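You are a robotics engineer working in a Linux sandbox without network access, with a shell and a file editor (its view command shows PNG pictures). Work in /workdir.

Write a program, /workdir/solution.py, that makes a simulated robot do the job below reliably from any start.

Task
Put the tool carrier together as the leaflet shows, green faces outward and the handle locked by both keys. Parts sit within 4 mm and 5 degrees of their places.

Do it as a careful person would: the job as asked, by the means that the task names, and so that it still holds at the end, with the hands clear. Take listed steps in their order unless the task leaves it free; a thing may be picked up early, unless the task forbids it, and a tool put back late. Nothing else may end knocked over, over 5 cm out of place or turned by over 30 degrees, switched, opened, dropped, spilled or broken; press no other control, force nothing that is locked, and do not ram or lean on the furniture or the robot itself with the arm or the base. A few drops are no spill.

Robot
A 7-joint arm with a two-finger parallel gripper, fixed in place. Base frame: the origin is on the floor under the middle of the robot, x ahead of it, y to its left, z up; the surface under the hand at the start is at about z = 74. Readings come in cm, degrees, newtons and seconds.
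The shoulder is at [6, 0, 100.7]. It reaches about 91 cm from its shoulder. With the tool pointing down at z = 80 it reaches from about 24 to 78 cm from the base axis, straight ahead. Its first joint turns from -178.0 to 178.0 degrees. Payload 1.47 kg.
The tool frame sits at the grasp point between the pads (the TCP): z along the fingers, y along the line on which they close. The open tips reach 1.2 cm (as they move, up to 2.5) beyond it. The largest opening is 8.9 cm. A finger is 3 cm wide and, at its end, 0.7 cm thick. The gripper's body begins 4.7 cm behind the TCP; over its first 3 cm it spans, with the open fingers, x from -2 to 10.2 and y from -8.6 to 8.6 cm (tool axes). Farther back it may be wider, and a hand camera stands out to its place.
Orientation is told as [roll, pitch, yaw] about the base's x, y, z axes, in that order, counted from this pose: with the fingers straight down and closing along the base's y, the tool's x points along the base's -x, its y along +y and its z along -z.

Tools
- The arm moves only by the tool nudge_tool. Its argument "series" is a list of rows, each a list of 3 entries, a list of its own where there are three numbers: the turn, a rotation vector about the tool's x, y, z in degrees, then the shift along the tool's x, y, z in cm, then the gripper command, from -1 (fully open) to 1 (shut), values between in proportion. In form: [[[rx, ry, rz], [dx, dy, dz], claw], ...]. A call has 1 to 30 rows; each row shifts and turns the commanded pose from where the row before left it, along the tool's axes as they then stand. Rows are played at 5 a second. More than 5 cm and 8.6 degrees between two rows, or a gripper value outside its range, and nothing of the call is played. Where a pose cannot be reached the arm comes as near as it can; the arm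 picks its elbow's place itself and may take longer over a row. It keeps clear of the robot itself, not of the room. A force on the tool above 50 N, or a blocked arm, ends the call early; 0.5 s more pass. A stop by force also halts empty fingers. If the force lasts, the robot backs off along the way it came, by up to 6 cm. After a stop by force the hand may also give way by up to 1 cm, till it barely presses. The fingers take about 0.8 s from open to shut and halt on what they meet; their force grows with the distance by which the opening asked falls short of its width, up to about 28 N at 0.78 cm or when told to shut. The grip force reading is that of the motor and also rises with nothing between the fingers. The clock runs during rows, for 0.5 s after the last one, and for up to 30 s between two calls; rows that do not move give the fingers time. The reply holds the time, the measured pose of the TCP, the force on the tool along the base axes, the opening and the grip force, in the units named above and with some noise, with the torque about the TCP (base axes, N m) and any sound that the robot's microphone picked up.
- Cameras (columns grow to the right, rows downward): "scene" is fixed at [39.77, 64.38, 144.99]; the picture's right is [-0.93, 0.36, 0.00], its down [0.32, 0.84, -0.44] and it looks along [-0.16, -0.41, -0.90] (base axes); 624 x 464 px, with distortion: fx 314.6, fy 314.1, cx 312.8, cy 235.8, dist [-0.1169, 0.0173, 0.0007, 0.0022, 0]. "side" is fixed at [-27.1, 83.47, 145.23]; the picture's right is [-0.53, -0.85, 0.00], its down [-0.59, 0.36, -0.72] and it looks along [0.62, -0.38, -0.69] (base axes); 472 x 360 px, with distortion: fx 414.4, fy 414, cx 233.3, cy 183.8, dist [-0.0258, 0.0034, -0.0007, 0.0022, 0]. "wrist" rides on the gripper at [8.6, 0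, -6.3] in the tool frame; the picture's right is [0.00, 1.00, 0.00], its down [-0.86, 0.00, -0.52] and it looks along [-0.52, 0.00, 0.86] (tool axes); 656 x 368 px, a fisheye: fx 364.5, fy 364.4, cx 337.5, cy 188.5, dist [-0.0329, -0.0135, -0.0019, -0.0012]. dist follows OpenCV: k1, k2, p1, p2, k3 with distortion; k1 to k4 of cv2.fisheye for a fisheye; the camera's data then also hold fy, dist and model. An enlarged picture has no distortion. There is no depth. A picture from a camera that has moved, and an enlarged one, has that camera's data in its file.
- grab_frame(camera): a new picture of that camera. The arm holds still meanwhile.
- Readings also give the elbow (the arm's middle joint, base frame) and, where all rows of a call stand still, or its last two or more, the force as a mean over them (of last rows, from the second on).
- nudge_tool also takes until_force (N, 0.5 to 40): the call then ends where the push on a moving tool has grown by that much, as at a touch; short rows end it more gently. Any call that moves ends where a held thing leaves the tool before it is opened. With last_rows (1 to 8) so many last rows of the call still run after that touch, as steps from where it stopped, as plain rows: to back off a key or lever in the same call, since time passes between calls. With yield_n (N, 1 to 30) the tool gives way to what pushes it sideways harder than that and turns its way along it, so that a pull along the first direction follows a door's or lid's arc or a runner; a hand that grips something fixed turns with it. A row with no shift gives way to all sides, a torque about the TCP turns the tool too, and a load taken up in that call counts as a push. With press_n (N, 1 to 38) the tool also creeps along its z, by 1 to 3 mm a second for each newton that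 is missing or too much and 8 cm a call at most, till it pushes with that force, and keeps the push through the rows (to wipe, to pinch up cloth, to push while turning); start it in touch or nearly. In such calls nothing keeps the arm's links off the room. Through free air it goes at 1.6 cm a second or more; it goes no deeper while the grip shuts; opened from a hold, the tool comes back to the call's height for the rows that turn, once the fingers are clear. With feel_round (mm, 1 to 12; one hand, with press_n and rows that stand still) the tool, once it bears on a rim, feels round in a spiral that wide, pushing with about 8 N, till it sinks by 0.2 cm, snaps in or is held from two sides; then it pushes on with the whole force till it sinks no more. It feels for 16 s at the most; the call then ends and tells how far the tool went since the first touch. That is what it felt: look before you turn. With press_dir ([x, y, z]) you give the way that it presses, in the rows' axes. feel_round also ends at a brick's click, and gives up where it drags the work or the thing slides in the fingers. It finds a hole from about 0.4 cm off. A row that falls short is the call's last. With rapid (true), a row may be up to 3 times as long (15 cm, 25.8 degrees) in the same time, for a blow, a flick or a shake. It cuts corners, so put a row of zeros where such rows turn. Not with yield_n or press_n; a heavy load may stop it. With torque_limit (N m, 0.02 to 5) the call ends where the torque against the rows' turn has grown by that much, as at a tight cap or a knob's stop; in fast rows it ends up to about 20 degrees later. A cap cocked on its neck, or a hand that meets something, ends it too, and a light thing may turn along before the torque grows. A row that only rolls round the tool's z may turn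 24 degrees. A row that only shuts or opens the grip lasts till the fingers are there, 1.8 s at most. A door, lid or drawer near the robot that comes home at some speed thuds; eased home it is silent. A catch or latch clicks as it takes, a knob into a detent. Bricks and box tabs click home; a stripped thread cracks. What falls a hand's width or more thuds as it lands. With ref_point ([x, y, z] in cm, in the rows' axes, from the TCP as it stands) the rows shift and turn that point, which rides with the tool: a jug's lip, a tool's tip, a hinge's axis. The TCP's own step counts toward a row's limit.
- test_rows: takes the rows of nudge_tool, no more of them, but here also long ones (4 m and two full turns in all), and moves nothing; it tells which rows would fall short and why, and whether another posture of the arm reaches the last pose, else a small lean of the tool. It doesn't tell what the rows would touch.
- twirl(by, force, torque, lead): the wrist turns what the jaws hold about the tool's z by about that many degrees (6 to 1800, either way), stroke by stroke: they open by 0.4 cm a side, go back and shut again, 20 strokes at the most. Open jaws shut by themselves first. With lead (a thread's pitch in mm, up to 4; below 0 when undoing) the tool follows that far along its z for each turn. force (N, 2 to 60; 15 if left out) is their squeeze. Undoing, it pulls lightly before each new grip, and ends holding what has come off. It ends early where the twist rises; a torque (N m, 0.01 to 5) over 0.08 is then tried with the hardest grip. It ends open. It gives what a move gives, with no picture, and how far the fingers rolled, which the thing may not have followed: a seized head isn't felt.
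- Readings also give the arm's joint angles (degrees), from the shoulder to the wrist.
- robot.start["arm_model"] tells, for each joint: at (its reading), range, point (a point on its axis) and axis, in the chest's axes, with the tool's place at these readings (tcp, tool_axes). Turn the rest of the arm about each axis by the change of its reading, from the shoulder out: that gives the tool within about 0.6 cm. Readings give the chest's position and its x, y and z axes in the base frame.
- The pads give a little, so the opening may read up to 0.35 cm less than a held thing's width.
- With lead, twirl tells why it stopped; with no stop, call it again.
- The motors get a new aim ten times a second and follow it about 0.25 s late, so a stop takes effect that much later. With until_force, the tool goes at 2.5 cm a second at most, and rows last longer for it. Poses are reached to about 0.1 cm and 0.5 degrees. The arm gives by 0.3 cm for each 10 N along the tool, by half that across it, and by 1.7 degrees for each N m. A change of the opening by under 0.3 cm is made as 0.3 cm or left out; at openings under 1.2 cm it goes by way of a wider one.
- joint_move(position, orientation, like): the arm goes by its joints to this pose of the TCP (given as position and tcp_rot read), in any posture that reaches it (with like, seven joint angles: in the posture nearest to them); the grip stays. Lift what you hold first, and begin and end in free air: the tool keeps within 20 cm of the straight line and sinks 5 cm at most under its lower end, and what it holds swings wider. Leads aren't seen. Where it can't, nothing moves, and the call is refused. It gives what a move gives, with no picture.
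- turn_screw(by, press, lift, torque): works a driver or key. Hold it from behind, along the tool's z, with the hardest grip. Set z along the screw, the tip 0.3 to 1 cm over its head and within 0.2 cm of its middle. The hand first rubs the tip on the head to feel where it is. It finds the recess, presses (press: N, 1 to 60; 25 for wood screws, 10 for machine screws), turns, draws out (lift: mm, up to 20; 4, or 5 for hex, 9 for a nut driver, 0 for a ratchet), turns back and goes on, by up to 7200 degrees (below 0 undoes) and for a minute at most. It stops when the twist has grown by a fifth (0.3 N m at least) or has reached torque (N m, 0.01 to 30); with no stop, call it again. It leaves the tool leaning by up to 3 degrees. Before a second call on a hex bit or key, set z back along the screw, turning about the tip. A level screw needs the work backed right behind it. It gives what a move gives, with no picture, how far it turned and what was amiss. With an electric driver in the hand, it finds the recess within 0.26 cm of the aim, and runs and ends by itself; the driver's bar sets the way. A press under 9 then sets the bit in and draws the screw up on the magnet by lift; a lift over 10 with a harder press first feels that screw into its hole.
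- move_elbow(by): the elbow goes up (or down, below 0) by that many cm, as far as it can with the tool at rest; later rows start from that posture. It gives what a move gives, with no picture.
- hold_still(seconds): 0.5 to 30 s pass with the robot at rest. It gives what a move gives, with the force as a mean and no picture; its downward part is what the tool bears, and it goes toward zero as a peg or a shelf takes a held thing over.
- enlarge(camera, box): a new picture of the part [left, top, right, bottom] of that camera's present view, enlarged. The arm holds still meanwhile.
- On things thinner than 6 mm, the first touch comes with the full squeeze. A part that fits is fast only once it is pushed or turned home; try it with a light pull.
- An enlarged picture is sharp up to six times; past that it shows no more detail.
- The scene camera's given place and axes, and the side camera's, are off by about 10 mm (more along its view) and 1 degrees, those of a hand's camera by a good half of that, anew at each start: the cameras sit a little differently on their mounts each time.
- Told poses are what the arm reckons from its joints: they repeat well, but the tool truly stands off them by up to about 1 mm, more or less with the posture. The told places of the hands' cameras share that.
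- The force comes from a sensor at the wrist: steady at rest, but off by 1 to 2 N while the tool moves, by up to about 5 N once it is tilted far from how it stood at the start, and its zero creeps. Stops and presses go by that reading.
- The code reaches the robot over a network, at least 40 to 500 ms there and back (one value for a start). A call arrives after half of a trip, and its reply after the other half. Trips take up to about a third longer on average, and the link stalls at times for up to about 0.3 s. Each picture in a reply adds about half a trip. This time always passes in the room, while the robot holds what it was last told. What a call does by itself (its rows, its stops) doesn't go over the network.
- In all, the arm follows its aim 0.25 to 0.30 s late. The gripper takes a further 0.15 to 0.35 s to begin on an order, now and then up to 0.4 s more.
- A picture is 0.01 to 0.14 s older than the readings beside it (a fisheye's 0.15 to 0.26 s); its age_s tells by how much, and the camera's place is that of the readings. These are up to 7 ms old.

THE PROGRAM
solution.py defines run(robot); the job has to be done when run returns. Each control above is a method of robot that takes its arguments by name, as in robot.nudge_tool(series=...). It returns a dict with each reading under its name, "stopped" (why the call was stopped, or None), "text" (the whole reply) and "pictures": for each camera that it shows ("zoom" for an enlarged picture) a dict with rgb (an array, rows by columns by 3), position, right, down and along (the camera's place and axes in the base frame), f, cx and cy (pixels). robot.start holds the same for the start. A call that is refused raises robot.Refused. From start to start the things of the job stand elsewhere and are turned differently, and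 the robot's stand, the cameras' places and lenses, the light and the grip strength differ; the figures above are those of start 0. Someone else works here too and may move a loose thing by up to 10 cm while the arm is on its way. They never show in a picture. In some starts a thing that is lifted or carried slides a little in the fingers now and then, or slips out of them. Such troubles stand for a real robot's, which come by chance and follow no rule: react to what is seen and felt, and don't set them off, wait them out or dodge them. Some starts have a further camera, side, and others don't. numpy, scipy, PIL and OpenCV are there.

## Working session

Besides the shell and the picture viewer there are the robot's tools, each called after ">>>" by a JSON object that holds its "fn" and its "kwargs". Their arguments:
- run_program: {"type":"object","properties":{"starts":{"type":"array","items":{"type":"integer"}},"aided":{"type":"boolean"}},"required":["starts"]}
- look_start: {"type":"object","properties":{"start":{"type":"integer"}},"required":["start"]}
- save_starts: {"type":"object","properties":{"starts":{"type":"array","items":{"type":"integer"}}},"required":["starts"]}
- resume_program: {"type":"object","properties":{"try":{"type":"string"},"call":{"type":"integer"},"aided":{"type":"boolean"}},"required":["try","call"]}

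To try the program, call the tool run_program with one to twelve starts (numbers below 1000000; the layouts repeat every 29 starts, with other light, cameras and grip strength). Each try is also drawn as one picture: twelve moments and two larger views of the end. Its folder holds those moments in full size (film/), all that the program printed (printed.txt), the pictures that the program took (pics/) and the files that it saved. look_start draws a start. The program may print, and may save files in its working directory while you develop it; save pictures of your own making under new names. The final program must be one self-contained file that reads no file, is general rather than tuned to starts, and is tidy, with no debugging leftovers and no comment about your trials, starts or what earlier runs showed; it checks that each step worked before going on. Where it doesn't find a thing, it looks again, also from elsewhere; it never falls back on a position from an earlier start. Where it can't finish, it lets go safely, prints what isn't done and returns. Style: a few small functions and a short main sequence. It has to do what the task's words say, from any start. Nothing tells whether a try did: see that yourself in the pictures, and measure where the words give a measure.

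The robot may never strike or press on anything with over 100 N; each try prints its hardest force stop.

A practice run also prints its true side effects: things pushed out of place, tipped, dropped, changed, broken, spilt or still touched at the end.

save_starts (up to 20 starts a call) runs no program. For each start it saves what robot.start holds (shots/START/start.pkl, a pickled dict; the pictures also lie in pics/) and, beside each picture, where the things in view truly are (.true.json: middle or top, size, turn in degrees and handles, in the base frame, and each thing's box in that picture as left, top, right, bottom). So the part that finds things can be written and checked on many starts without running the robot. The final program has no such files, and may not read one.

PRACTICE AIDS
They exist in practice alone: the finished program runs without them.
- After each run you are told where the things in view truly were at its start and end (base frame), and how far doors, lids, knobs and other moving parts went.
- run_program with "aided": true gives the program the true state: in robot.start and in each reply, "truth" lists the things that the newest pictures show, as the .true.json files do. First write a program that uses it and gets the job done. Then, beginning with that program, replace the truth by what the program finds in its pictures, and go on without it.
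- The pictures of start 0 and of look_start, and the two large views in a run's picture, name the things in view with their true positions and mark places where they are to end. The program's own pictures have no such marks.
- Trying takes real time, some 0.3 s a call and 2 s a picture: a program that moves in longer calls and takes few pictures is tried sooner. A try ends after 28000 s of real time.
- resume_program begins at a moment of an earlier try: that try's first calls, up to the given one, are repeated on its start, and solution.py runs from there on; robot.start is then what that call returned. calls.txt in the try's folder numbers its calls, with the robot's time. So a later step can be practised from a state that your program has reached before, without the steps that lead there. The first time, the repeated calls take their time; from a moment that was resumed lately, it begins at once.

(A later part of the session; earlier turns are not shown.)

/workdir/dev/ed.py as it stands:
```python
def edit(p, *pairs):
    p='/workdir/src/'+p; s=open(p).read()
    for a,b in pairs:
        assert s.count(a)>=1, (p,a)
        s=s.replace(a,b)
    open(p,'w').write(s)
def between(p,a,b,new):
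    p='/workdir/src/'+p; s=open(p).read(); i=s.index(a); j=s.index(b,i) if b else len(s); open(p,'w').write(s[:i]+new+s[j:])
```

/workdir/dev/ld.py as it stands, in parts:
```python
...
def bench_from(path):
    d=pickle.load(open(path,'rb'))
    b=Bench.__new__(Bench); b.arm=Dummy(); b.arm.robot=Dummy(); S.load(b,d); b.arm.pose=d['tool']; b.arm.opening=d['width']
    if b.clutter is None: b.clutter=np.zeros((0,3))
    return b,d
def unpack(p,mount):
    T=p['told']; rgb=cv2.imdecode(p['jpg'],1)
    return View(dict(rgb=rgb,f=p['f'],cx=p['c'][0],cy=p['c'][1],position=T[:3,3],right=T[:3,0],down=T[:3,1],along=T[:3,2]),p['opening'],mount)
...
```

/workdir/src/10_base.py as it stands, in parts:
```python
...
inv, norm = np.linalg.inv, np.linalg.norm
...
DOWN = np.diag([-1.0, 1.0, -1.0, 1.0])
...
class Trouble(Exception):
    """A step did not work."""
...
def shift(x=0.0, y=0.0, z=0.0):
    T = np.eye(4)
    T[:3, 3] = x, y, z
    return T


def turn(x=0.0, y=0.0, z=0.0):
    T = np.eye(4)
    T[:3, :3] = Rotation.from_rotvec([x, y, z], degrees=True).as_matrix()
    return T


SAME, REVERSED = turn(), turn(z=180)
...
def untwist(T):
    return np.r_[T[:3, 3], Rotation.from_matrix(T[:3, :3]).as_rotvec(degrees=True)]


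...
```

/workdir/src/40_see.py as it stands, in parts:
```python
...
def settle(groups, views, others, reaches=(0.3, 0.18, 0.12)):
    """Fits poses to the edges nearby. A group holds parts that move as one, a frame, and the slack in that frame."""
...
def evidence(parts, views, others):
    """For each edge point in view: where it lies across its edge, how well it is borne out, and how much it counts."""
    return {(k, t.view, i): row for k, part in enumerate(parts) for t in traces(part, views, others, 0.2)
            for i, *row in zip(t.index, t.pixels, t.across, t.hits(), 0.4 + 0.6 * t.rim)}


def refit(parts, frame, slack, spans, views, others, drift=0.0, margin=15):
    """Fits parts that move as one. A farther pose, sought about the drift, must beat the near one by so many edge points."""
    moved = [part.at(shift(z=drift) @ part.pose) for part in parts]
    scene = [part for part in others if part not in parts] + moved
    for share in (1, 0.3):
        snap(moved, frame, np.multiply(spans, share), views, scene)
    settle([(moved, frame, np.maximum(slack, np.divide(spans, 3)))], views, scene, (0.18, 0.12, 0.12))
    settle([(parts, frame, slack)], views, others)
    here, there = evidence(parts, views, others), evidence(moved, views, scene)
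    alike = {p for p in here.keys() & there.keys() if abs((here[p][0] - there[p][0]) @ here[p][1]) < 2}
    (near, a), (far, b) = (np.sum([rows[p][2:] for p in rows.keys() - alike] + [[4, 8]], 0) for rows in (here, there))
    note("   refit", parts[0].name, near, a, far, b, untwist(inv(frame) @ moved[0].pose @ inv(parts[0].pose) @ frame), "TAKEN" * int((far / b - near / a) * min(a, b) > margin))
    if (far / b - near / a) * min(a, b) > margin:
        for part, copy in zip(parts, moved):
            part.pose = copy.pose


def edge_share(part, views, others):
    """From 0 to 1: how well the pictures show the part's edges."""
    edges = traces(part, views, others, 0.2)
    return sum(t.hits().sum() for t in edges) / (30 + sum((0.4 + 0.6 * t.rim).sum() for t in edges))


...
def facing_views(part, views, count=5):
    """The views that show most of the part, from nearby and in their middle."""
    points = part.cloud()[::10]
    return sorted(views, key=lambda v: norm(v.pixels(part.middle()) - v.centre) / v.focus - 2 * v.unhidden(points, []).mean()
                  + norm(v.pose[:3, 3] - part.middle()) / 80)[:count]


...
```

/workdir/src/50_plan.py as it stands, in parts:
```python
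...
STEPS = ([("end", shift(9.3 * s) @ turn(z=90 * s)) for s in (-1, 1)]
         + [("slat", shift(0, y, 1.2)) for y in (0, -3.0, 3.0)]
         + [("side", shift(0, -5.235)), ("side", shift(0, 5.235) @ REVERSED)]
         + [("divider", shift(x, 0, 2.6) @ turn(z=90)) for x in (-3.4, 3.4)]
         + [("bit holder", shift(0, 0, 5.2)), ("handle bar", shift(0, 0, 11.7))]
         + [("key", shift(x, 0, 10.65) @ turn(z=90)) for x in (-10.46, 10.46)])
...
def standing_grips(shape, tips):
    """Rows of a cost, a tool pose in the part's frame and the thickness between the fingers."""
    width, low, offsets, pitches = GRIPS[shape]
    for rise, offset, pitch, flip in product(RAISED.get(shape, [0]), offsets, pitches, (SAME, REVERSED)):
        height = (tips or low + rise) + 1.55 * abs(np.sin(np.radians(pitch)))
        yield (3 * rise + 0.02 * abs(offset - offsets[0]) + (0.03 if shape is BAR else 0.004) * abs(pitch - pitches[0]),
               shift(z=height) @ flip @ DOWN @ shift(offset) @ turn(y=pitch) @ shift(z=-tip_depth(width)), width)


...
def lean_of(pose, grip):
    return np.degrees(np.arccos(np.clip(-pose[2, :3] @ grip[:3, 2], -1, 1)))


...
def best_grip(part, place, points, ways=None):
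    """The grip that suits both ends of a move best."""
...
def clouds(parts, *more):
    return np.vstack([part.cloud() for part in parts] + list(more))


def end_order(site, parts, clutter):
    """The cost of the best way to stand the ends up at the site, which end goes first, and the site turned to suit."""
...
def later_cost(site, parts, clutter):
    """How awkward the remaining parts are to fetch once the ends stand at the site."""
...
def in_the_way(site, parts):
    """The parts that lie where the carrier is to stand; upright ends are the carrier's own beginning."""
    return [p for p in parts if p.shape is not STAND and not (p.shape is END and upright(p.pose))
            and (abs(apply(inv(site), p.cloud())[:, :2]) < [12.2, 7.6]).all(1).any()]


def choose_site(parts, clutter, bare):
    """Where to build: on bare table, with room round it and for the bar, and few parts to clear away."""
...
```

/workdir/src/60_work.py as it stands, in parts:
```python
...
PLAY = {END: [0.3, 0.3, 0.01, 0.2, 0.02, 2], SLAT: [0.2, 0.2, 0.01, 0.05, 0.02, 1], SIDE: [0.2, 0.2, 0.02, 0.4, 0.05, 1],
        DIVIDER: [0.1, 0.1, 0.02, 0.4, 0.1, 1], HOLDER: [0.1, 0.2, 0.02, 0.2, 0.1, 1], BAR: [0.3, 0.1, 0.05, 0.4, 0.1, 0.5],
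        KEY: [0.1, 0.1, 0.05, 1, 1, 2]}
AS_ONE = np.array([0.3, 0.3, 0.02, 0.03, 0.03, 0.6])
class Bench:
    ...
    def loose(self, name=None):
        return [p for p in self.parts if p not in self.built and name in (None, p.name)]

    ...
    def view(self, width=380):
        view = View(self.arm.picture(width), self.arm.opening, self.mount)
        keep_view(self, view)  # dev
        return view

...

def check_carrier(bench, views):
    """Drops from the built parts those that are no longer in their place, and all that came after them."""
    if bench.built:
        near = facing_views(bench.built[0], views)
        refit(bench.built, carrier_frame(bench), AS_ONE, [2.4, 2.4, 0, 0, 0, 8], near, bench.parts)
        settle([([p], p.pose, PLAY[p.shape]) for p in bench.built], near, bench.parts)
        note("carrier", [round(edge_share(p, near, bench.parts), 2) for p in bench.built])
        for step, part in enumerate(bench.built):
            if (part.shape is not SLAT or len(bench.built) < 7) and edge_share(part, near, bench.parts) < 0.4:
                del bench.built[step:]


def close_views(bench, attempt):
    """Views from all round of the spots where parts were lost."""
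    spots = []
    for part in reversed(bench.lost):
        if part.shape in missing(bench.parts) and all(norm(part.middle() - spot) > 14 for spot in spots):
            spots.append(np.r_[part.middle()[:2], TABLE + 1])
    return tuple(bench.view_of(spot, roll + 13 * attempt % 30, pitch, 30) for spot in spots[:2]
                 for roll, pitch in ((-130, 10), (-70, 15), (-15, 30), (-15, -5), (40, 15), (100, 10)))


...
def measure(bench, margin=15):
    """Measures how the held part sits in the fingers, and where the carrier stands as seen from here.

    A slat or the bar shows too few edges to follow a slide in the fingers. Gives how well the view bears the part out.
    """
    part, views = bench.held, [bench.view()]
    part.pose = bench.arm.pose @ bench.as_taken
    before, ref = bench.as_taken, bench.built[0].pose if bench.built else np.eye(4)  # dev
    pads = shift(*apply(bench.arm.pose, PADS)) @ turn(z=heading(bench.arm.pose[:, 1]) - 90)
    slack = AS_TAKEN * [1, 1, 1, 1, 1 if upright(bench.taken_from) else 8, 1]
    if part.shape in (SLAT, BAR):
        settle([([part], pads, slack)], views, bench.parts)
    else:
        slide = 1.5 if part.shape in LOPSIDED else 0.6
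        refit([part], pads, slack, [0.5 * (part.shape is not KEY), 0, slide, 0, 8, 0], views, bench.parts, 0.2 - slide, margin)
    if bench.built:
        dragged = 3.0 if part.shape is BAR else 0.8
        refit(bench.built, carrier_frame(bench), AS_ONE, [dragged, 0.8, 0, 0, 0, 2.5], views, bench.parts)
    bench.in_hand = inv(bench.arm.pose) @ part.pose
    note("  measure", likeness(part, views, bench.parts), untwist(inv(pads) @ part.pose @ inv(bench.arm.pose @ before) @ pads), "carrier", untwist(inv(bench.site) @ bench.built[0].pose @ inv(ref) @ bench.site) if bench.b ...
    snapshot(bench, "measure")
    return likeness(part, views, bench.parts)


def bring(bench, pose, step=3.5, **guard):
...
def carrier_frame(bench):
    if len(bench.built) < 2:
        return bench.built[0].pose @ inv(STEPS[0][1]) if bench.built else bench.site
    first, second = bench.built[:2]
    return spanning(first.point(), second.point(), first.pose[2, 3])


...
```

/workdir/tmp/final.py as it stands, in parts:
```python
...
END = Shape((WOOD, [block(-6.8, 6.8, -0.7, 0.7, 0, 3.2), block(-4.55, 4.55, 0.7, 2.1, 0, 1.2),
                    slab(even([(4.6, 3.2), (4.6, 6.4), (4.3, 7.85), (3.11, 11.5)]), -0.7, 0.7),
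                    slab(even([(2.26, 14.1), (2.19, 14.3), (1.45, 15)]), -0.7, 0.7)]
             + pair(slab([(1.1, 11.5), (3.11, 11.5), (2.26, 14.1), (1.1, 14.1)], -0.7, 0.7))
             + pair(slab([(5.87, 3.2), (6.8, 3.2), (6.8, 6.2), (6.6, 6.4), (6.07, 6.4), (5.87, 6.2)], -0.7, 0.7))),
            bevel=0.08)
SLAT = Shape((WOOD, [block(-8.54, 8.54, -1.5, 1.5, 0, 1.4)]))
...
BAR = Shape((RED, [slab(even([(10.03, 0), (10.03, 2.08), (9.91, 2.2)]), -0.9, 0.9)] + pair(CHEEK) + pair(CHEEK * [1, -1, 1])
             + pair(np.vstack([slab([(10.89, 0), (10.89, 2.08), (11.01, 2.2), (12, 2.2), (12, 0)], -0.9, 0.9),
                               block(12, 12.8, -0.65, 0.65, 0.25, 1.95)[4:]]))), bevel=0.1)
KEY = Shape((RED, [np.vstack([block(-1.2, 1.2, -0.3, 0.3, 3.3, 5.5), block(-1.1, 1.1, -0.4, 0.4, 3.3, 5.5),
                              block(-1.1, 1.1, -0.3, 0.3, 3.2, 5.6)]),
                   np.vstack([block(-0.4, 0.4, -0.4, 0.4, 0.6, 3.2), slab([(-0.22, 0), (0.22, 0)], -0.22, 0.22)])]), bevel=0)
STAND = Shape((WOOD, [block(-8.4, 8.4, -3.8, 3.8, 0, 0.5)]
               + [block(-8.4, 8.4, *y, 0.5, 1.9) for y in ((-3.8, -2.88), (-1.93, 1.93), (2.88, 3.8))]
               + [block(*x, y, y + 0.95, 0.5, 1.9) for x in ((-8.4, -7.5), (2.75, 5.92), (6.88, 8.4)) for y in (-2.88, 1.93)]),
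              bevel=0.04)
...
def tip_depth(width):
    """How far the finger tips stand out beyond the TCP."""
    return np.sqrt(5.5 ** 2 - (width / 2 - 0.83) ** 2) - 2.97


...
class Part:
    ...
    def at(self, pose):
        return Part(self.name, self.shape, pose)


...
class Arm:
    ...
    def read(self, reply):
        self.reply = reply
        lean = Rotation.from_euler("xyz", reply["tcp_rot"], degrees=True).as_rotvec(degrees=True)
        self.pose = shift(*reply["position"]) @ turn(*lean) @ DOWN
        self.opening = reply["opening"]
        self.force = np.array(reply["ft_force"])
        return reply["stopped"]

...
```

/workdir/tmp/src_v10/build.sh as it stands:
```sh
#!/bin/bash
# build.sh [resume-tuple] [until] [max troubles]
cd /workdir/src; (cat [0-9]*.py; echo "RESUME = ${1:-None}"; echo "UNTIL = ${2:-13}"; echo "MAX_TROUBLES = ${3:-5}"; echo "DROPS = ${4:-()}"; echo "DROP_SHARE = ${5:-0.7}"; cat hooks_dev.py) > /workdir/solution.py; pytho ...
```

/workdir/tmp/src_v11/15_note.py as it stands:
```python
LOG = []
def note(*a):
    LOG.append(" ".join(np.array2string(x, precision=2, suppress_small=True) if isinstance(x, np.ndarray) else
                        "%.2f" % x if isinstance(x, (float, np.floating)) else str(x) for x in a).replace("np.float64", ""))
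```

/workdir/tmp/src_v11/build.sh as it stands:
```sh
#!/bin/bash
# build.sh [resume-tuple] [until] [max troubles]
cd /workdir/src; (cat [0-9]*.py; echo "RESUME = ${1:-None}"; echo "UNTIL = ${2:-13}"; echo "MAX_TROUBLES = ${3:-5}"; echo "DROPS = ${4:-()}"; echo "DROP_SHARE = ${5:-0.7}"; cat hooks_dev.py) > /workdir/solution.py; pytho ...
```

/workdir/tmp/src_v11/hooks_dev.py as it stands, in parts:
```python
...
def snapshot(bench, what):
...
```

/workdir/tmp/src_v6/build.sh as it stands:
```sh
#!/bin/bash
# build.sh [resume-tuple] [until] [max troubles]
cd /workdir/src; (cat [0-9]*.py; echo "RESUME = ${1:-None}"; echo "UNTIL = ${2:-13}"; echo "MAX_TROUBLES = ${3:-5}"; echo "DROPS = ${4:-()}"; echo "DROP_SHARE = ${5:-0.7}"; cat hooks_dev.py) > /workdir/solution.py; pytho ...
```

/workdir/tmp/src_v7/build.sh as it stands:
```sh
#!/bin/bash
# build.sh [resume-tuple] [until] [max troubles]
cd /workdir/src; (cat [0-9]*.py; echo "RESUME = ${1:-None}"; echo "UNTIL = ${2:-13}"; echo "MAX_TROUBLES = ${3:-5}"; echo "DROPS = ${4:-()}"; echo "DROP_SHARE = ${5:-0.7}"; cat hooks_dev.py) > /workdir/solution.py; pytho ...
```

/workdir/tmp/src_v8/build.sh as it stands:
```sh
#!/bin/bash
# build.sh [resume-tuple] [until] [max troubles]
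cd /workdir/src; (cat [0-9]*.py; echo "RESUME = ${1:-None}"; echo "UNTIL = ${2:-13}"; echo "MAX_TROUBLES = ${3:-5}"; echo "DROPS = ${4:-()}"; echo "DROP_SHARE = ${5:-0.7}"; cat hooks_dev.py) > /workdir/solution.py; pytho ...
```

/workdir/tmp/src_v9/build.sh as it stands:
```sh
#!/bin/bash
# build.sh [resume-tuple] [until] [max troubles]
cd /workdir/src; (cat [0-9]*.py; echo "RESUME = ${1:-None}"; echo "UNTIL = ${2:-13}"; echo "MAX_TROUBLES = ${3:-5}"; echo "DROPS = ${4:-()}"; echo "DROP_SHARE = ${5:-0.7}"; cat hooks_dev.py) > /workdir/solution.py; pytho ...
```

```bash
cd /workdir/dev; python3 - <<'E'
from ed import *
edit('../src/50_plan.py',('''        yield (3 * rise + 0.02 * abs(offset - offsets[0]) + (0.03 if shape is BAR else 0.004) * abs(pitch - pitches[0]),
               shift(z=height) @ flip @ DOWN @ shift(offset) @ turn(y=pitch) @ shift(z=-tip_depth(width)), width)
''','''        cost = 3 * rise + 0.02 * abs(offset - offsets[0]) + (0.03 if shape is BAR else 0.004) * abs(pitch - pitches[0])
        # Only a steeply pitched hand sees the carrier ahead of the bar.
        cost += 4 * (shape is BAR and pitch < 25)
        yield cost, shift(z=height) @ flip @ DOWN @ shift(offset) @ turn(y=pitch) @ shift(z=-tip_depth(width)), width
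'''))
edit('../src/40_see.py',('''def refit(parts, frame,''','''def borne_out(parts, views, others):
    """The share of the edges in view that are there; a middling one if hardly any are in view."""
    hits, count = np.sum([row[2:] for row in evidence(parts, views, others).values()] + [[60, 100]], 0)
    return hits / count


def refit(parts, frame,'''))
f='../src/60_work.py'
between(f,'def check_carrier(bench','def close_views(',
'''def follow_carrier(bench, views):
    """Fits the carrier as a whole; once its sides hold it together, it may have been pushed some way."""
    frame, options = carrier_frame(bench), []
    for x, y in product((0, -4, 4, -8, 8), (0, -4, 4)) if len(bench.built) > 6 else [(0, 0)]:
        moved = [part.at(frame @ shift(x, y) @ inv(frame) @ part.pose) for part in bench.built]
        refit(moved, frame @ shift(x, y), AS_ONE, [2.4, 2.4, 0, 0, 0, 8], views, bench.loose() + moved)
        options.append((borne_out(moved, views, bench.loose() + moved), moved))
        note("  follow", x, y, options[-1][0])
        if options[-1][0] > 0.65:
            break
    for part, copy in zip(bench.built, max(options, key=lambda option: option[0])[1]):
        part.pose = copy.pose


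def check_carrier(bench, views):
    """Drops from the built parts those that are no longer in their place, and all that came after them."""
    if bench.built:
        near = facing_views(bench.built[0], views)
        follow_carrier(bench, near)
        settle([([p], p.pose, PLAY[p.shape]) for p in bench.built], near, bench.parts)
        note("carrier", [round(edge_share(p, near, bench.parts), 2) for p in bench.built])
        for step, part in enumerate(bench.built):
            if (part.shape is not SLAT or len(bench.built) < 7) and edge_share(part, near, bench.parts) < 0.4:
                del bench.built[step:]


''')
E
cd ..; bash src/build.sh None 13 9; cd dev; cat > t_fc.py <<'E'
from ld import *
import glob,time
from multiprocessing import Pool
def one(f):
    b,d=bench_from(f)
    if len(b.built)<5: return None
    views=tuple(unpack(v,b.mount) for v in d['views']); S.LOG.clear(); n=len(b.built); F=carrier_frame(b); t=time.process_time()
    check_carrier(b,views)
    return '%s %d->%d %s %.1fs %s'%(f[8:],n,len(b.built),untwist(inv(F)@carrier_frame(b)),time.process_time()-t,[l[2:] for l in S.LOG if 'follow' in l or l.startswith('carrier')])
fs=sorted(glob.glob('../runs/05[3-8]*/tour[2-5].pkl')+glob.glob('../runs/06*/tour[2-5].pkl'))
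with Pool(2) as P:
    for o in P.imap(one,fs):
        if o: print(o,flush=True)
E
export OMP_NUM_THREADS=1 OPENBLAS_NUM_THREADS=1; timeout 300 python3 t_fc.py; cat > t_cs2.py <<'E'
from ld import *
import glob,re
from multiprocessing import Pool
def one(f):
    L=open(f).read(); r=f[:-8]; out=[]
    for n in re.findall(r'measure .*carrier \[.*#(\d+)',L)[:40]:
        b,d=bench_from(r+'/snap%03d.pkl'%int(n))
        if b.held.shape is BAR: continue
        out.append((round(borne_out(b.built,[unpack(d,b.mount)],b.parts),2),b.held.name,n))
    return r[8:]+' '+str([(float(a),b,c) for a,b,c in sorted(out)[:3]])
fs=sorted(glob.glob('../runs/05[4-8]*/log.txt')+glob.glob('../runs/06*/log.txt'))
with Pool(2) as P:
    for o in P.imap(one,fs): print(o,flush=True)
E
timeout 250 python3 t_cs2.py
```

```text
053_start30/tour2.pkl 10->10 [-0.03  0.08  0.01  0.    0.    0.32] 1.9s ['follow 0 0 0.83', 'rrier [(0.82), (0.8), (0.68), (0.53), (0.69), (0.86), (0.83), (0.85), (0.82), (0.84)]']
053_start38/tour3.pkl 11->11 [0.02 0.01 0.02 0.   0.   0.08] 2.1s ['follow 0 0 0.84', 'rrier [(0.81), (0.78), (0.48), (0.61), (0.6), (0.84), (0.88), (0.77), (0.78), (0.69), (0.83)]']
054_start41/tour3.pkl 9->9 [0.01 0.   0.01 0.   0.   0.08] 1.7s ['follow 0 0 0.87', 'rrier [(0.83), (0.83), (0.67), (0.66), (0.62), (0.86), (0.89), (0.81), (0.82)]']
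054_start41/tour4.pkl 10->10 [-0.03 -0.01  0.01  0.    0.   -0.1 ] 1.8s ['follow 0 0 0.86', 'rrier [(0.81), (0.83), (0.56), (0.51), (0.57), (0.83), (0.91), (0.82), (0.82), (0.71)]']
054_start41/tour5.pkl 10->10 [-0.01  0.01 -0.    0.    0.    0.02] 1.8s ['follow 0 0 0.87', 'rrier [(0.85), (0.83), (0.55), (0.52), (0.51), (0.85), (0.9), (0.79), (0.85), (0.75)]']
054_start43/tour2.pkl 5->5 [ 0.01 -0.    0.    0.    0.    0.06] 0.7s ['follow 0 0 0.89', 'rrier [(0.87), (0.86), (0.85), (0.83), (0.83)]']
054_start43/tour3.pkl 5->5 [0.08 0.9  0.01 0.   0.   5.72] 0.8s ['follow 0 0 0.64', 'rrier [(0.74), (0.84), (0.85), (0.83), (0.83)]']
054_start43/tour4.pkl 5->4 [-0.12 -0.06 -0.    0.    0.    0.14] 0.9s ['follow 0 0 0.72', 'rrier [(0.85), (0.84), (0.52), (0.45), (0.35)]']
055_start48/tour4.pkl 6->6 [ 0.03 -0.   -0.01  0.    0.    0.09] 1.2s ['follow 0 0 0.88', 'rrier [(0.84), (0.85), (0.87), (0.82), (0.83), (0.87)]']
056_start53/tour3.pkl 9->9 [ 0.22 -0.32  0.01  0.    0.   -0.38] 1.6s ['follow 0 0 0.84', 'rrier [(0.83), (0.79), (0.71), (0.71), (0.64), (0.86), (0.86), (0.78), (0.8)]']
057_start59/tour5.pkl 9->9 [ 0.01  0.04  0.01  0.    0.   -0.13] 1.5s ['follow 0 0 0.83', 'rrier [(0.82), (0.76), (0.53), (0.61), (0.58), (0.84), (0.85), (0.71), (0.76)]']
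057_start60/tour5.pkl 10->10 [-0.   -0.    0.    0.    0.    0.08] 1.8s ['follow 0 0 0.88', 'rrier [(0.83), (0.83), (0.64), (0.6), (0.63), (0.88), (0.87), (0.82), (0.83), (0.85)]']
057_start61/tour3.pkl 8->8 [0.01 0.03 0.01 0.   0.   0.09] 1.6s ['follow 0 0 0.83', 'rrier [(0.81), (0.77), (0.63), (0.6), (0.79), (0.85), (0.81), (0.74)]']
057_start62/tour3.pkl 6->6 [ 0.01 -0.01 -0.03  0.    0.   -0.06] 1.1s ['follow 0 0 0.87', 'rrier [(0.8), (0.84), (0.75), (0.65), (0.8), (0.87)]']
058_start63/tour4.pkl 11->11 [-0.01 -0.02 -0.    0.    0.    0.1 ] 2.0s ['follow 0 0 0.89', 'rrier [(0.86), (0.85), (0.61), (0.52), (0.72), (0.85), (0.92), (0.82), (0.81), (0.78), (0.88)]']
058_start63/tour5.pkl 12->12 [ 0.09  0.09 -0.04  0.    0.    0.25] 2.3s ['follow 0 0 0.88', 'rrier [(0.88), (0.86), (0.61), (0.56), (0.72), (0.82), (0.92), (0.79), (0.8), (0.79), (0.88), (0.71)]']
058_start65/tour2.pkl 10->10 [ 0.04  0.03 -0.01  0.    0.    0.02] 1.6s ['follow 0 0 0.88', 'rrier [(0.85), (0.81), (0.55), (0.59), (0.56), (0.9), (0.85), (0.8), (0.79), (0.83)]']
060_start71/tour2.pkl 5->5 [ 0.   -0.01  0.01  0.    0.   -0.01] 0.9s ['follow 0 0 0.80', 'rrier [(0.83), (0.8), (0.64), (0.67), (0.72)]']
060_start71/tour3.pkl 10->10 [0.02 0.02 0.03 0.   0.   0.05] 1.7s ['follow 0 0 0.83', 'rrier [(0.79), (0.83), (0.41), (0.31), (0.44), (0.83), (0.88), (0.8), (0.81), (0.75)]']
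061_start73/tour3.pkl 10->10 [7.59 0.1  0.   0.   0.   0.68] 9.7s ['follow 0 0 0.37', 'follow 0 -4 0.21', 'follow 0 4 0.23', 'follow -4 0 0.24', 'follow -4 -4 0.17', 'follow -4 4 0.17', 'follow 4 0 0.80', 'rrier [(0.83), (0.77), (0.52), (0.57), (0.5), (0.85), (0.88), (0.83), (0.86), (0.83)]']
061_start75/tour4.pkl 9->9 [0.02 0.   0.01 0.   0.   0.03] 1.6s ['follow 0 0 0.86', 'rrier [(0.86), (0.81), (0.71), (0.71), (0.71), (0.85), (0.85), (0.8), (0.79)]']
061_start77/tour4.pkl 7->7 [ 0.04 -0.01  0.01  0.    0.    0.09] 1.5s ['follow 0 0 0.84', 'rrier [(0.82), (0.84), (0.69), (0.66), (0.71), (0.84), (0.85)]']
061_start77/tour5.pkl 9->9 [ 0.   -0.02  0.02  0.    0.    0.  ] 1.7s ['follow 0 0 0.84', 'rrier [(0.82), (0.8), (0.58), (0.62), (0.65), (0.87), (0.82), (0.82), (0.77)]']
054_start39 [(0.77, 'end', '13'), (0.78, 'side', '41'), (0.78, 'side', '46')]
054_start40 [(0.74, 'end', '10'), (0.8, 'side', '31'), (0.8, 'slat', '19')]
054_start41 [(0.73, 'end', '12'), (0.8, 'side', '34'), (0.81, 'slat', '21')]
054_start42 [(0.67, 'end', '7'), (0.78, 'slat', '21'), (0.79, 'slat', '16')]
054_start43 [(0.65, 'side', '30'), (0.68, 'end', '7'), (0.74, 'slat', '21')]
055_start43 [(0.7, 'end', '7'), (0.78, 'slat', '24'), (0.81, 'slat', '19')]
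055_start44 [(0.6, 'end', '16'), (0.81, 'side', '43'), (0.81, 'slat', '25')]
055_start45 [(0.72, 'end', '10'), (0.76, 'slat', '24'), (0.8, 'slat', '19')]
055_start46 [(0.66, 'end', '10'), (0.76, 'side', '35'), (0.78, 'side', '34')]
055_start48 [(0.66, 'end', '17'), (0.8, 'slat', '32'), (0.82, 'key', '87')]
056_start49 [(0.65, 'end', '13'), (0.77, 'slat', '22'), (0.81, 'side', '34')]
056_start51 [(0.73, 'end', '10'), (0.76, 'slat', '19'), (0.8, 'side', '36')]
056_start53 [(0.6, 'bit holder', '65'), (0.74, 'end', '19'), (0.76, 'bit holder', '63')]
056_start55 [(0.65, 'end', '12'), (0.8, 'slat', '21'), (0.8, 'slat', '26')]
056_start56 [(0.75, 'end', '10'), (0.79, 'slat', '22'), (0.83, 'slat', '14')]
057_start58 [(0.72, 'end', '7'), (0.79, 'slat', '22'), (0.82, 'side', '29')]
057_start59 [(0.71, 'end', '17'), (0.75, 'bit holder', '68'), (0.76, 'bit holder', '65')]
057_start60 [(0.64, 'end', '10'), (0.79, 'slat', '32'), (0.81, 'side', '45')]
057_start61 [(0.6, 'divider', '53'), (0.73, 'divider', '50'), (0.73, 'end', '7')]
057_start62 [(0.65, 'end', '10'), (0.78, 'slat', '22'), (0.79, 'slat', '27')]
058_start63 [(0.6, 'key', '101'), (0.6, 'key', '104'), (0.6, 'key', '89')]
058_start64 [(0.6, 'end', '10'), (0.79, 'slat', '19'), (0.81, 'side', '37')]
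058_start65 [(0.68, 'end', '13'), (0.79, 'slat', '27'), (0.8, 'side', '34')]
058_start66 [(0.69, 'end', '13'), (0.75, 'slat', '22'), (0.79, 'slat', '27')]
058_start67 [(0.71, 'end', '7'), (0.77, 'slat', '21'), (0.79, 'slat', '16')]
060_start68 [(0.69, 'end', '13'), (0.75, 'side', '41'), (0.79, 'slat', '27')]
060_start69 [(0.6, 'end', '13'), (0.73, 'end', '16'), (0.8, 'side', '44')]
060_start70 [(0.71, 'end', '10'), (0.72, 'side', '33'), (0.79, 'side', '32')]
060_start71 [(0.72, 'end', '7'), (0.8, 'key', '73'), (0.8, 'side', '29')]
060_start72 [(0.6, 'slat', '21'), (0.64, 'end', '10'), (0.79, 'side', '50')]
061_start73 [(0.6, 'bit holder', '96'), (0.6, 'divider', '104'), (0.6, 'divider', '107')]
061_start74 [(0.74, 'end', '12'), (0.78, 'slat', '21'), (0.79, 'slat', '26')]
061_start75 [(0.6, 'bit holder', '63'), (0.65, 'bit holder', '66'), (0.65, 'end', '15')]
061_start76 [(0.71, 'end', '15'), (0.79, 'slat', '24'), (0.8, 'slat', '19')]
061_start77 [(0.71, 'end', '18'), (0.79, 'side', '47'), (0.79, 'slat', '27')]
```

```bash
cd /workdir/dev; python3 - <<'E'
from ed import *
edit('../src/60_work.py',('''    snapshot(bench, "measure")
''','''    snapshot(bench, "measure")
    if borne_out(bench.built, views, bench.parts) < 0.35:
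        raise Trouble("the carrier is not where it was")
'''))
E
cd ..; grep -v "   go\|   also\|   elbow" runs/061_start77/log.txt | awk '/TROUBLE 0/{p=1} /== state 0/{if(p==1&&n++>0)p=0} p' | head -50 | cut -c1-230; echo ......; grep -v "   go\|   also\|   elbow" runs/061_start77/log.txt | grep -B3 -A22 "TROUBLE 4" | cut -c1-230;  echo ......; grep -v "   go\|   also\|   elbow" runs/061_start77/log.txt | grep -B28 -A50 "TROUBLE 7" | cut -c1-230
```

```text
TROUBLE 0 the end slipped out of the fingers
== state T1 call 78 time 176.30 cpu 19
tour 2 call 118
  confirm side 0.89
  confirm side 0.88
  confirm end 0.83
  confirm stand 0.80
  confirm divider 0.71
  confirm divider 0.81
  confirm key 0.67
  confirm key 0.68
  confirm slat 0.83
  confirm slat 0.37
  confirm slat 0.83
  confirm handle bar 0.83
  confirm bit holder 0.84
detect end [(0.29), (0.17), (0.24), (0.18), (0.26), (0.2), (0.2), (0.21), (0.14), (0.03), (0.04)]
detect slat [(0.51), (0.22), (0.26), (0.45), (0.07), (0.06), (0.49), (0.27), (0.04), (0.06), (0.43)]
hunt [('end', (0.85)), ('slat', (0.41))]
hunt [('slat', (0.32))]
mount [-0.03 -0.37 -1.46  0.04 -0.25  0.33] 13 missing ['slat']
  STOCK end [66.07 19.8  76.95] [ 0.01  1.   -0.01] err 0.00 tilt 90.43 90.43
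== state 0 call 144 time 324.60 cpu 82
parking end 8.32
pick end 1.41 [-6.33  2.8   6.  ] [ 0.01  1.   -0.01] 1.50 0 [12.37 62.1  79.01  6.02 -1.72 20.36]
  sight end [-0.01 -0.06  0.12 -0.03  0.25 -0.03]
  there end 0.83 #9
  there end 0.71 #10
  grip 0.92 0.93 [-0.2 -0.2  1.4]
   refit end 21.90 51.00 53.22 80.00 [-0.18 -0.02 -0.39  0.01 -0.49  0.01] 
  measure 0.72 [-0.07  0.04 -0.   -0.    1.49 -0.03] carrier  #11
   STOP 158 stopped in row 7: the force on the tool changed by as much as was asked; the commanded pos
  lower [ 0.04  0.09  0.36  0.31 -0.22  0.22] [ 1.2 -1.7  3.4]
site 1.78 7.04 [52.88 12.43] 134.85 0
ends [((7.0), (0.6))]
pick end 0.57 [ 0.    0.   13.53] [0. 0. 1.] 3.40 8 [ 38.48  73.41  87.53 -86.04   0.01   0.01]
  sight end [-0.01 -0.09  0.    0.03 -0.01  0.05]
  there end 0.80 #12
  there end 0.84 #13
  grip 1.40 1.40 [-0.4 -0.1  2.7]
   refit end 111.24 121.00 110.41 149.40 [ 0.22  0.04 -0.77  0.02  0.36  0.04] 
  measure 0.89 [-0.02 -0.07  0.   -0.13 -0.08 -0.03] carrier  #14
  lower [ 0.01 -0.   -0.08 -0.13 -0.09  0.03] [-0.5 -0.1 -0.1]
   refit end 4 8 4 8 [ 0.    0.    0.   -0.   -0.    0.01] 
  inspect end 0.80 moved [0.04 0.05 0.01 0.02 0.   0.16] off [-0.  0.  0.  0. -0. -0.] #15
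== state 1 call 183 time 439.30 cpu 88
pick end 0.00 [ 0.    0.   13.53] [0. 0. 1.] 3.40 0 [ 69.69  50.35  87.53 -30.69   0.     0.  ]
  sight end [ 0.02  0.02  0.    0.01  0.   -0.78]
  there end 0.83 #16
  there end 0.87 #17
......
  inspect slat 0.84 moved [ 0.23 -0.03 -0.    0.   -0.    0.05] off [ 0.21 -0.1   0.    0.   -0.    0.16] #29
   refit slat 4 8 4 8 [-0.    0.   -0.09 -0.   -0.02  0.  ] 
== state 4 call 253 time 597.00 cpu 91
TROUBLE 4 the slat was not found
== state T2 call 253 time 597.00 cpu 91
  unwind [37.1, 18.1, 58.7, 91.6, -23.1, 48.6, 13.7] ((0.19233868171600685), (0.3564037318455534))
tour 3 call 296
   refit end 4 8 4 8 [ 0. -0. -0.  0. -0. -0.] 
carrier [(0.86), (0.84), (0.78), (0.82)]
  confirm side 0.87
  confirm side 0.90
  confirm stand 0.73
  confirm divider 0.75
  confirm divider 0.81
  confirm key 0.73
  confirm key 0.72
  confirm handle bar 0.85
  confirm bit holder 0.84
detect slat [(0.78)]
mount [ 0.07 -0.35 -1.45  0.06 -0.36  0.35] 14 missing []
   refit end 4 8 4 8 [-0.  0.  0. -0.  0. -0.] 
  inspect slat 0.83 moved [-0.03  0.01  0.01  0.   -0.    0.19] off [ 0.22 -0.11  0.    0.01 -0.01  0.11] #30
   refit slat 4 8 4 8 [-0.06 -0.   -0.04  0.   -2.33 -0.02] 
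== state 4 call 300 time 697.60 cpu 99
pick slat 0.61 [4.18 0.   3.49] [ 0. -0.  1.] 5.00 0 [ 26.47  62.2   77.49 -93.77  10.98  -0.72]
  sight slat [ 0.03 -0.02 -0.    0.    0.    0.02]
......
  there divider 0.88 #50
  grip 0.80 0.80 [-1.5  0.1  1.4]
   refit divider 19.17 59.60 40.01 60.00 [ 0.02 -0.   -0.2  -0.   -5.78 -0.  ] TAKEN
   refit end 4 8 4 8 [-0.  0.  0. -0.  0.  0.] 
  measure 0.76 [-0.02  0.   -0.21 -0.   -5.78 -0.  ] carrier [-0.03 -0.03 -0.04 -0.01 -0.02 -0.02] #51
  lower [-0.05  0.04 -0.01 -0.    0.01  0.07] [-0.2 -0.1  2.4]
   refit divider 25.67 68.80 59.32 72.40 [-0.07 -0.   -0.79  0.    1.8  -0.  ] TAKEN
   refit end 4 8 4 8 [-0.  0. -0. -0.  0.  0.] 
  measure 0.78 [-0.07  0.02 -0.79 -0.    1.8  -0.01] carrier [-0.01 -0.03 -0.    0.   -0.01 -0.01] #52
   STOP 443 stopped in row 11: the force on the tool changed by as much as was asked; the commanded po
  lower [ 0.   -0.02  2.92 -0.09 -0.08  0.12] [-0.3 -0.3  2.4]
  wriggle [-0.02 -0.06  2.89 -0.09  0.22  0.22] [-1.2 -0.6  8.2]
   STOP 445 stopped in row 3: the force on the tool changed by as much as was asked; the commanded pos
  lower [ 0.03 -0.09  2.8  -0.09  0.12  0.22] [-0.8 -0.6  2.7]
  wriggle [ 0.03  0.    2.78 -0.28  0.42  0.55] [-1.5 -0.9  6.4]
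   STOP 447 stopped in row 3: the force on the tool changed by as much as was asked; the commanded pos
  lower [ 0.07  0.02  2.79 -0.28  0.22  0.55] [-0.5 -0.5  2.7]
  wriggle [-0.14 -0.08  2.71 -0.56  0.81  0.93] [-1.3 -0.2  8.1]
   STOP 449 stopped in row 3: the force on the tool changed by as much as was asked; the commanded pos
  lower [-0.1  -0.09  2.68 -0.56  0.81  0.93] [-0.4 -0.8  2.7]
   STOP 455 stopped in row 7: the force on the tool changed by as much as was asked; the commanded pos
  pressed divider 3.36 [-0.7 -0.4  3.6]
   refit end 4 8 4 8 [ 0.    0.    0.   -0.   -0.    0.01] 
  inspect divider 0.34 moved [-0.13 -0.09  0.02  0.01 -0.01  1.09] off [-0.06  0.    3.36  0.01 -0.01 -0.03] #53
   refit divider 27.01 76.00 50.86 77.60 [-0.03 -0.15 -0.48 -0.    1.06 -1.25] TAKEN
   refit end 4 8 4 8 [-0.  0.  0.  0.  0. -0.] 
  inspect divider 0.42 moved [ 0.03  0.06  0.01 -0.09  0.    0.72] off [ 0.03  0.05  3.36 -0.06 -0.    0.37] #54
   refit divider 55.00 190.40 72.39 202.80 [ 0.18 -0.02 -0.56  0.05  5.97  0.06] TAKEN
TROUBLE 7 the divider does not sit in its place
== state T3 call 466 time 1102.90 cpu 111
tour 4 call 508
   refit end 4 8 4 8 [ 0.  0. -0.  0. -0.  0.] 
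carrier [(0.81), (0.84), (0.69), (0.67), (0.71), (0.84), (0.85)]
  confirm stand 0.80
  confirm divider 0.73
  confirm divider 0.48
  confirm key 0.70
  confirm key 0.68
  confirm handle bar 0.85
  confirm bit holder 0.86
detect divider [(0.33), (0.32), (0.43), (0.14), (0.28), (0.39), (0.28), (0.21), (0.21), (0.42), (0.24)]
hunt [('divider', (0.85))]
mount [ 0.06 -0.27 -1.49  0.15 -0.34  0.34] 14 missing []
  STOCK divider [55.88 10.69 80.47] [-0.42 -0.    0.91] err 0.00 tilt 24.88 24.88
   refit end 4 8 4 8 [-0. -0.  0.  0. -0. -0.] 
  inspect side 0.83 moved [ 0.03 -0.02 -0.01 -0.05 -0.01 -0.1 ] off [-0.01 -0.01 -0.01  0.25  0.02 -0.01] #55
   refit side 4.53 9.00 4 8 [-0.   -0.02 -0.08  0.02 -0.02  0.  ] 
== state 7 call 525 time 1246.10 cpu 135
pick divider 3.91 [-3.26  0.    5.5 ] [-0.42 -0.    0.91] 2.80 0 [  12.94   52.23   85.11 -147.97   -2.62    4.4 ]
  sight divider [-0.    0.05 -0.   -0.05 -0.    0.1 ]
  there divider 0.77 #56
  there divider 0.83 #57
  grip 0.80 0.80 [-0.2 -0.1  1.3]
   refit divider 24.00 59.80 36.60 50.60 [-0.15  0.   -0.15  0.   -2.36 -0.  ] TAKEN
   refit end 4 8 4 8 [-0.  0. -0.  0. -0.  0.] 
  measure 0.79 [-0.14  0.03 -0.15  0.   -2.36 -0.01] carrier [-0.04  0.13 -0.03 -0.01 -0.01 -0.4 ] #58
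  lower [-0.03  0.07 -0.   -0.17  0.05  0.14] [-1.1 -0.5  0.5]
   refit divider 24.00 59.80 38.20 50.60 [-0.14  0.   -0.16  0.   -1.91 -0.  ] TAKEN
   refit end 4.00 8.40 4 8 [ 0.01 -0.   -0.    0.    0.   -0.  ] 
  measure 0.80 [-0.11  0.04 -0.16  0.   -1.91 -0.02] carrier [-0.01  0.   -0.02 -0.01 -0.    0.01] #59
  lower [-0.06 -0.1   0.11 -0.26 -0.1  -0.02] [-1.1 -0.5  1.8]
   refit end 4 8 4 8 [ 0.  0.  0.  0. -0. -0.] 
  inspect divider 0.75 moved [-0.02  0.04  0.03  0.05 -0.   -0.14] off [ 0.05  0.02  0.   -0.05  0.   -0.24] #60
   refit divider 5.00 9.00 5.00 10.00 [-0.   -0.01  0.13  0.03  0.7   0.11] 
== state 8 call 551 time 1303.40 cpu 137
pick divider 1.44 [-3.06  0.    4.58] [-0. -0.  1.] 2.80 0 [ 54.65  38.81  79.09 -75.01 -24.14  -6.46]
  unwind [-6.7, -22.1, 72.6, 146.9, -6.4, 37.9, 90.4] ((0.09818645473324328), (0.09598810180967075))
  sight divider [ 0.   -0.02  0.01 -0.13  0.02 -0.05]
  there divider 0.76 #61
  there divider 0.86 #62
  grip 0.80 0.80 [-1.5  0.5  1. ]
   refit divider 20.09 43.60 27.51 44.60 [-0.07  0.01  0.01 -0.   -3.42 -0.01] 
   refit end 4 8 4 8 [-0.  0. -0.  0. -0. -0.] 
  measure 0.73 [-0.04  0.01 -0.    0.   -0.03  0.01] carrier [-0.05  0.06 -0.01 -0.01 -0.01  0.02] #63
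  lower [-0.03 -0.02  0.02  0.09  0.26 -0.07] [-0.8 -0.1  0.2]
   refit divider 20.13 43.60 26.51 44.60 [-0.07  0.    0.03 -0.   -3.43 -0.01] 
   refit end 4 8 4 8 [-0.  0. -0.  0. -0. -0.] 
  measure 0.74 [-0.04  0.    0.    0.   -0.03  0.01] carrier [ 0.03  0.01 -0.01 -0.01  0.    0.01] #64
  lower [ 0.07 -0.    0.1  -0.09 -0.34 -0.06] [-0.8 -0.3  0.6]
```

```bash
cd /workdir; bash src/build.sh "('061_start73','T2')" 13 3
```

```text
(no output)
```

>>> {"fn": "resume_program", "kwargs": {"try": "061_start73", "call": 505}}

```text
start 73: the program ran to its end; ended at 1456 s after 132 calls; force stops 0; side effects: none; picture: runs/062_start73/film.png
truly, at the start (base frame, cm): carrier end middle [39.1, 55.7, 81.5], turned -30.0 degrees; carrier end middle [66.2, 33.4, 81.5], turned -163.0 degrees; floor slat middle [50.3, 33.2, 74.7], turned -48.0 degrees; floor slat middle [56.4, 22.3, 74.7], turned 46.0 degrees; floor slat middle [61.4, 13.1, 74.7], turned 28.0 degrees; carrier side middle [30.7, 58.7, 77.2], turned 44.0 degrees; carrier divider middle [33.2, 34.2, 76.4], turned 48.0 degrees; handle key middle [39.8, 28.4, 77.3], turned 48.0 degrees; carrier side middle [28.3, 66.8, 77.2], turned -124.0 degrees; carrier divider middle [36.4, 37.8, 76.4], turned 48.0 degrees; handle key middle [43.0, 32.0, 77.3], turned 48.0 degrees; bit holder middle [51.9, 51.0, 74.8], turned -8.0 degrees; handle bar middle [20.2, 73.5, 75.1], turned 52.0 degrees; slotted stand middle [36.6, 34.4, 74.9], turned -42.0 degrees
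truly, at the end (base frame, cm): carrier end middle [35.7, 57.5, 81.5], turned -43.0 degrees; carrier end middle [48.3, 45.8, 81.5], turned 137.0 degrees; floor slat middle [42.1, 51.7, 75.9], turned 137.0 degrees; floor slat middle [44.1, 53.9, 75.9], turned -43.0 degrees; floor slat middle [40.0, 49.5, 75.9], turned 137.0 degrees; carrier side middle [45.5, 55.5, 77.2], turned 137.0 degrees; carrier divider middle [39.5, 54.0, 78.5], turned 137.0 degrees; handle key middle [49.6, 44.6, 87.5], turned -43.0 degrees; carrier side middle [38.4, 47.9, 77.2], turned -43.0 degrees; carrier divider middle [44.5, 49.4, 78.5], turned 137.0 degrees; handle key middle [34.3, 58.9, 87.5], turned -43.0 degrees; bit holder middle [42.0, 51.7, 80.0], turned -43.0 degrees; handle bar middle [41.9, 51.7, 86.8], turned 137.0 degrees; slotted stand middle [36.6, 34.4, 74.9], turned -42.0 degrees; carrier leaflet middle [59.9, 73.8, 87.3], turned -58.0 degrees
The tool carrier is together and its handle is locked.
```

```bash
cd /workdir; bash src/build.sh None 13 9; cd dev; cat > t_site3.py <<'E'
from ld import *
import glob
from multiprocessing import Pool
def one(f):
    b,d=bench_from(f); out=f.split('/')[2]
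    first,site=choose_site(b.parts,b.clutter,b.bare)
    left=[p for p in b.parts if p not in in_the_way(site,b.parts)]
    bar=b.loose('handle bar')[0]; ends=[Part("end", END, site @ place) for _, place in STEPS[:2]]
    g=best_grip(bar,site@STEPS[10][1],clouds(ends+[p for p in b.parts if p.shape in (STAND,KEY)],b.clutter))
    return out+' | %s clr %d later %.1f ends %.1f bar %.1f pitch %.0f'%(site[:2,3].round(),len(b.parts)-len(left),later_cost(site,left,b.clutter),end_order(site,left,b.clutter)[0],g.cost,lean_of(SAME,g.pose))
fs=sorted(glob.glob('../runs/05[2-8]_*/state0.pkl')+glob.glob('../runs/06[01]_*/state0.pkl'))
with Pool(2) as P:
    for o in P.imap(one,fs): print(o,flush=True)
E
OMP_NUM_THREADS=1 OPENBLAS_NUM_THREADS=1 timeout 560 python3 t_site3.py
```

```text
052_start33 | [ 55. -16.] clr 1 later 4.9 ends 0.0 bar 0.2 pitch 40
052_start34 | [51. 15.] clr 1 later 4.8 ends 0.0 bar 0.4 pitch 40
052_start47 | [57. 20.] clr 2 later 5.1 ends 1.6 bar 0.4 pitch 40
052_start50 | [45. -2.] clr 2 later 4.8 ends 0.0 bar 0.4 pitch 40
052_start54 | [48. 18.] clr 1 later 6.5 ends 0.0 bar 0.5 pitch 40
053_start30 | [ 49. -18.] clr 2 later 5.0 ends 0.0 bar 0.6 pitch 40
053_start32 | [ 59. -32.] clr 0 later 5.3 ends 0.0 bar 0.4 pitch 40
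053_start35 | [ 52. -14.] clr 1 later 5.1 ends 0.0 bar 0.5 pitch 40
053_start36 | [43. 27.] clr 2 later 5.2 ends 0.0 bar 1.0 pitch 40
053_start38 | [49. 18.] clr 2 later 5.1 ends 0.0 bar 1.1 pitch 40
054_start39 | [ 47. -20.] clr 2 later 5.6 ends 0.0 bar 0.5 pitch 40
054_start40 | [48. 25.] clr 1 later 5.2 ends 0.0 bar 0.3 pitch 40
054_start41 | [44. 47.] clr 1 later 5.4 ends 0.2 bar 0.5 pitch 40
054_start42 | [ 49. -16.] clr 2 later 5.2 ends 0.0 bar 0.3 pitch 40
054_start43 | [38. 44.] clr 0 later 6.7 ends 0.0 bar 0.4 pitch 40
055_start43 | [38. 44.] clr 0 later 6.7 ends 0.0 bar 0.4 pitch 40
055_start44 | [57. 20.] clr 3 later 4.8 ends 0.1 bar 1.0 pitch 40
055_start45 | [39. 54.] clr 1 later 5.3 ends 0.1 bar 0.4 pitch 40
055_start46 | [49. 47.] clr 1 later 6.7 ends 0.0 bar 0.5 pitch 40
055_start48 | [53. 12.] clr 2 later 4.6 ends 0.6 bar 0.7 pitch 40
056_start49 | [62. 27.] clr 2 later 5.1 ends 0.1 bar 0.8 pitch 30
056_start51 | [50. 16.] clr 1 later 6.1 ends 0.0 bar 0.2 pitch 40
056_start53 | [33. 49.] clr 1 later 6.0 ends 0.0 bar 0.5 pitch 40
056_start55 | [38. 49.] clr 1 later 6.0 ends 0.0 bar 0.4 pitch 40
056_start56 | [38. 48.] clr 1 later 5.5 ends 0.0 bar 0.4 pitch 40
057_start58 | [61. 29.] clr 0 later 6.8 ends 0.0 bar 1.1 pitch 40
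057_start59 | [ 49. -18.] clr 2 later 5.3 ends 0.0 bar 0.8 pitch 40
057_start60 | [ 53. -18.] clr 1 later 5.0 ends 0.0 bar 0.7 pitch 30
057_start61 | [ 60. -30.] clr 0 later 5.3 ends 0.0 bar 0.4 pitch 40
057_start62 | [ 55. -16.] clr 1 later 4.9 ends 0.0 bar 0.2 pitch 40
058_start63 | [60. 25.] clr 0 later 5.3 ends 0.0 bar 0.4 pitch 40
058_start64 | [ 54. -14.] clr 1 later 5.8 ends 0.0 bar 0.4 pitch 40
058_start65 | [43. 27.] clr 2 later 5.1 ends 0.0 bar 0.9 pitch 40
058_start66 | [46. 19.] clr 2 later 5.0 ends 0.0 bar 1.1 pitch 40
058_start67 | [61. 32.] clr 0 later 6.2 ends 0.0 bar 1.0 pitch 40
060_start68 | [ 48. -21.] clr 2 later 6.0 ends 0.0 bar 0.5 pitch 40
060_start69 | [47. 20.] clr 1 later 4.9 ends 0.0 bar 0.4 pitch 40
060_start70 | [45. 48.] clr 1 later 5.4 ends 0.7 bar 0.6 pitch 40
060_start71 | [ 44. -15.] clr 2 later 4.8 ends 0.0 bar 0.3 pitch 40
060_start72 | [38. 44.] clr 0 later 6.6 ends 0.0 bar 0.4 pitch 40
061_start73 | [57. 19.] clr 3 later 4.9 ends 0.1 bar 1.1 pitch 40
061_start74 | [60. 33.] clr 1 later 5.2 ends 0.1 bar 0.4 pitch 40
061_start75 | [48. 23.] clr 2 later 5.4 ends 0.0 bar 0.5 pitch 40
061_start76 | [57. 20.] clr 2 later 4.9 ends 0.2 bar 0.4 pitch 40
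061_start77 | [53. 12.] clr 2 later 4.9 ends 0.6 bar 1.0 pitch 40
```

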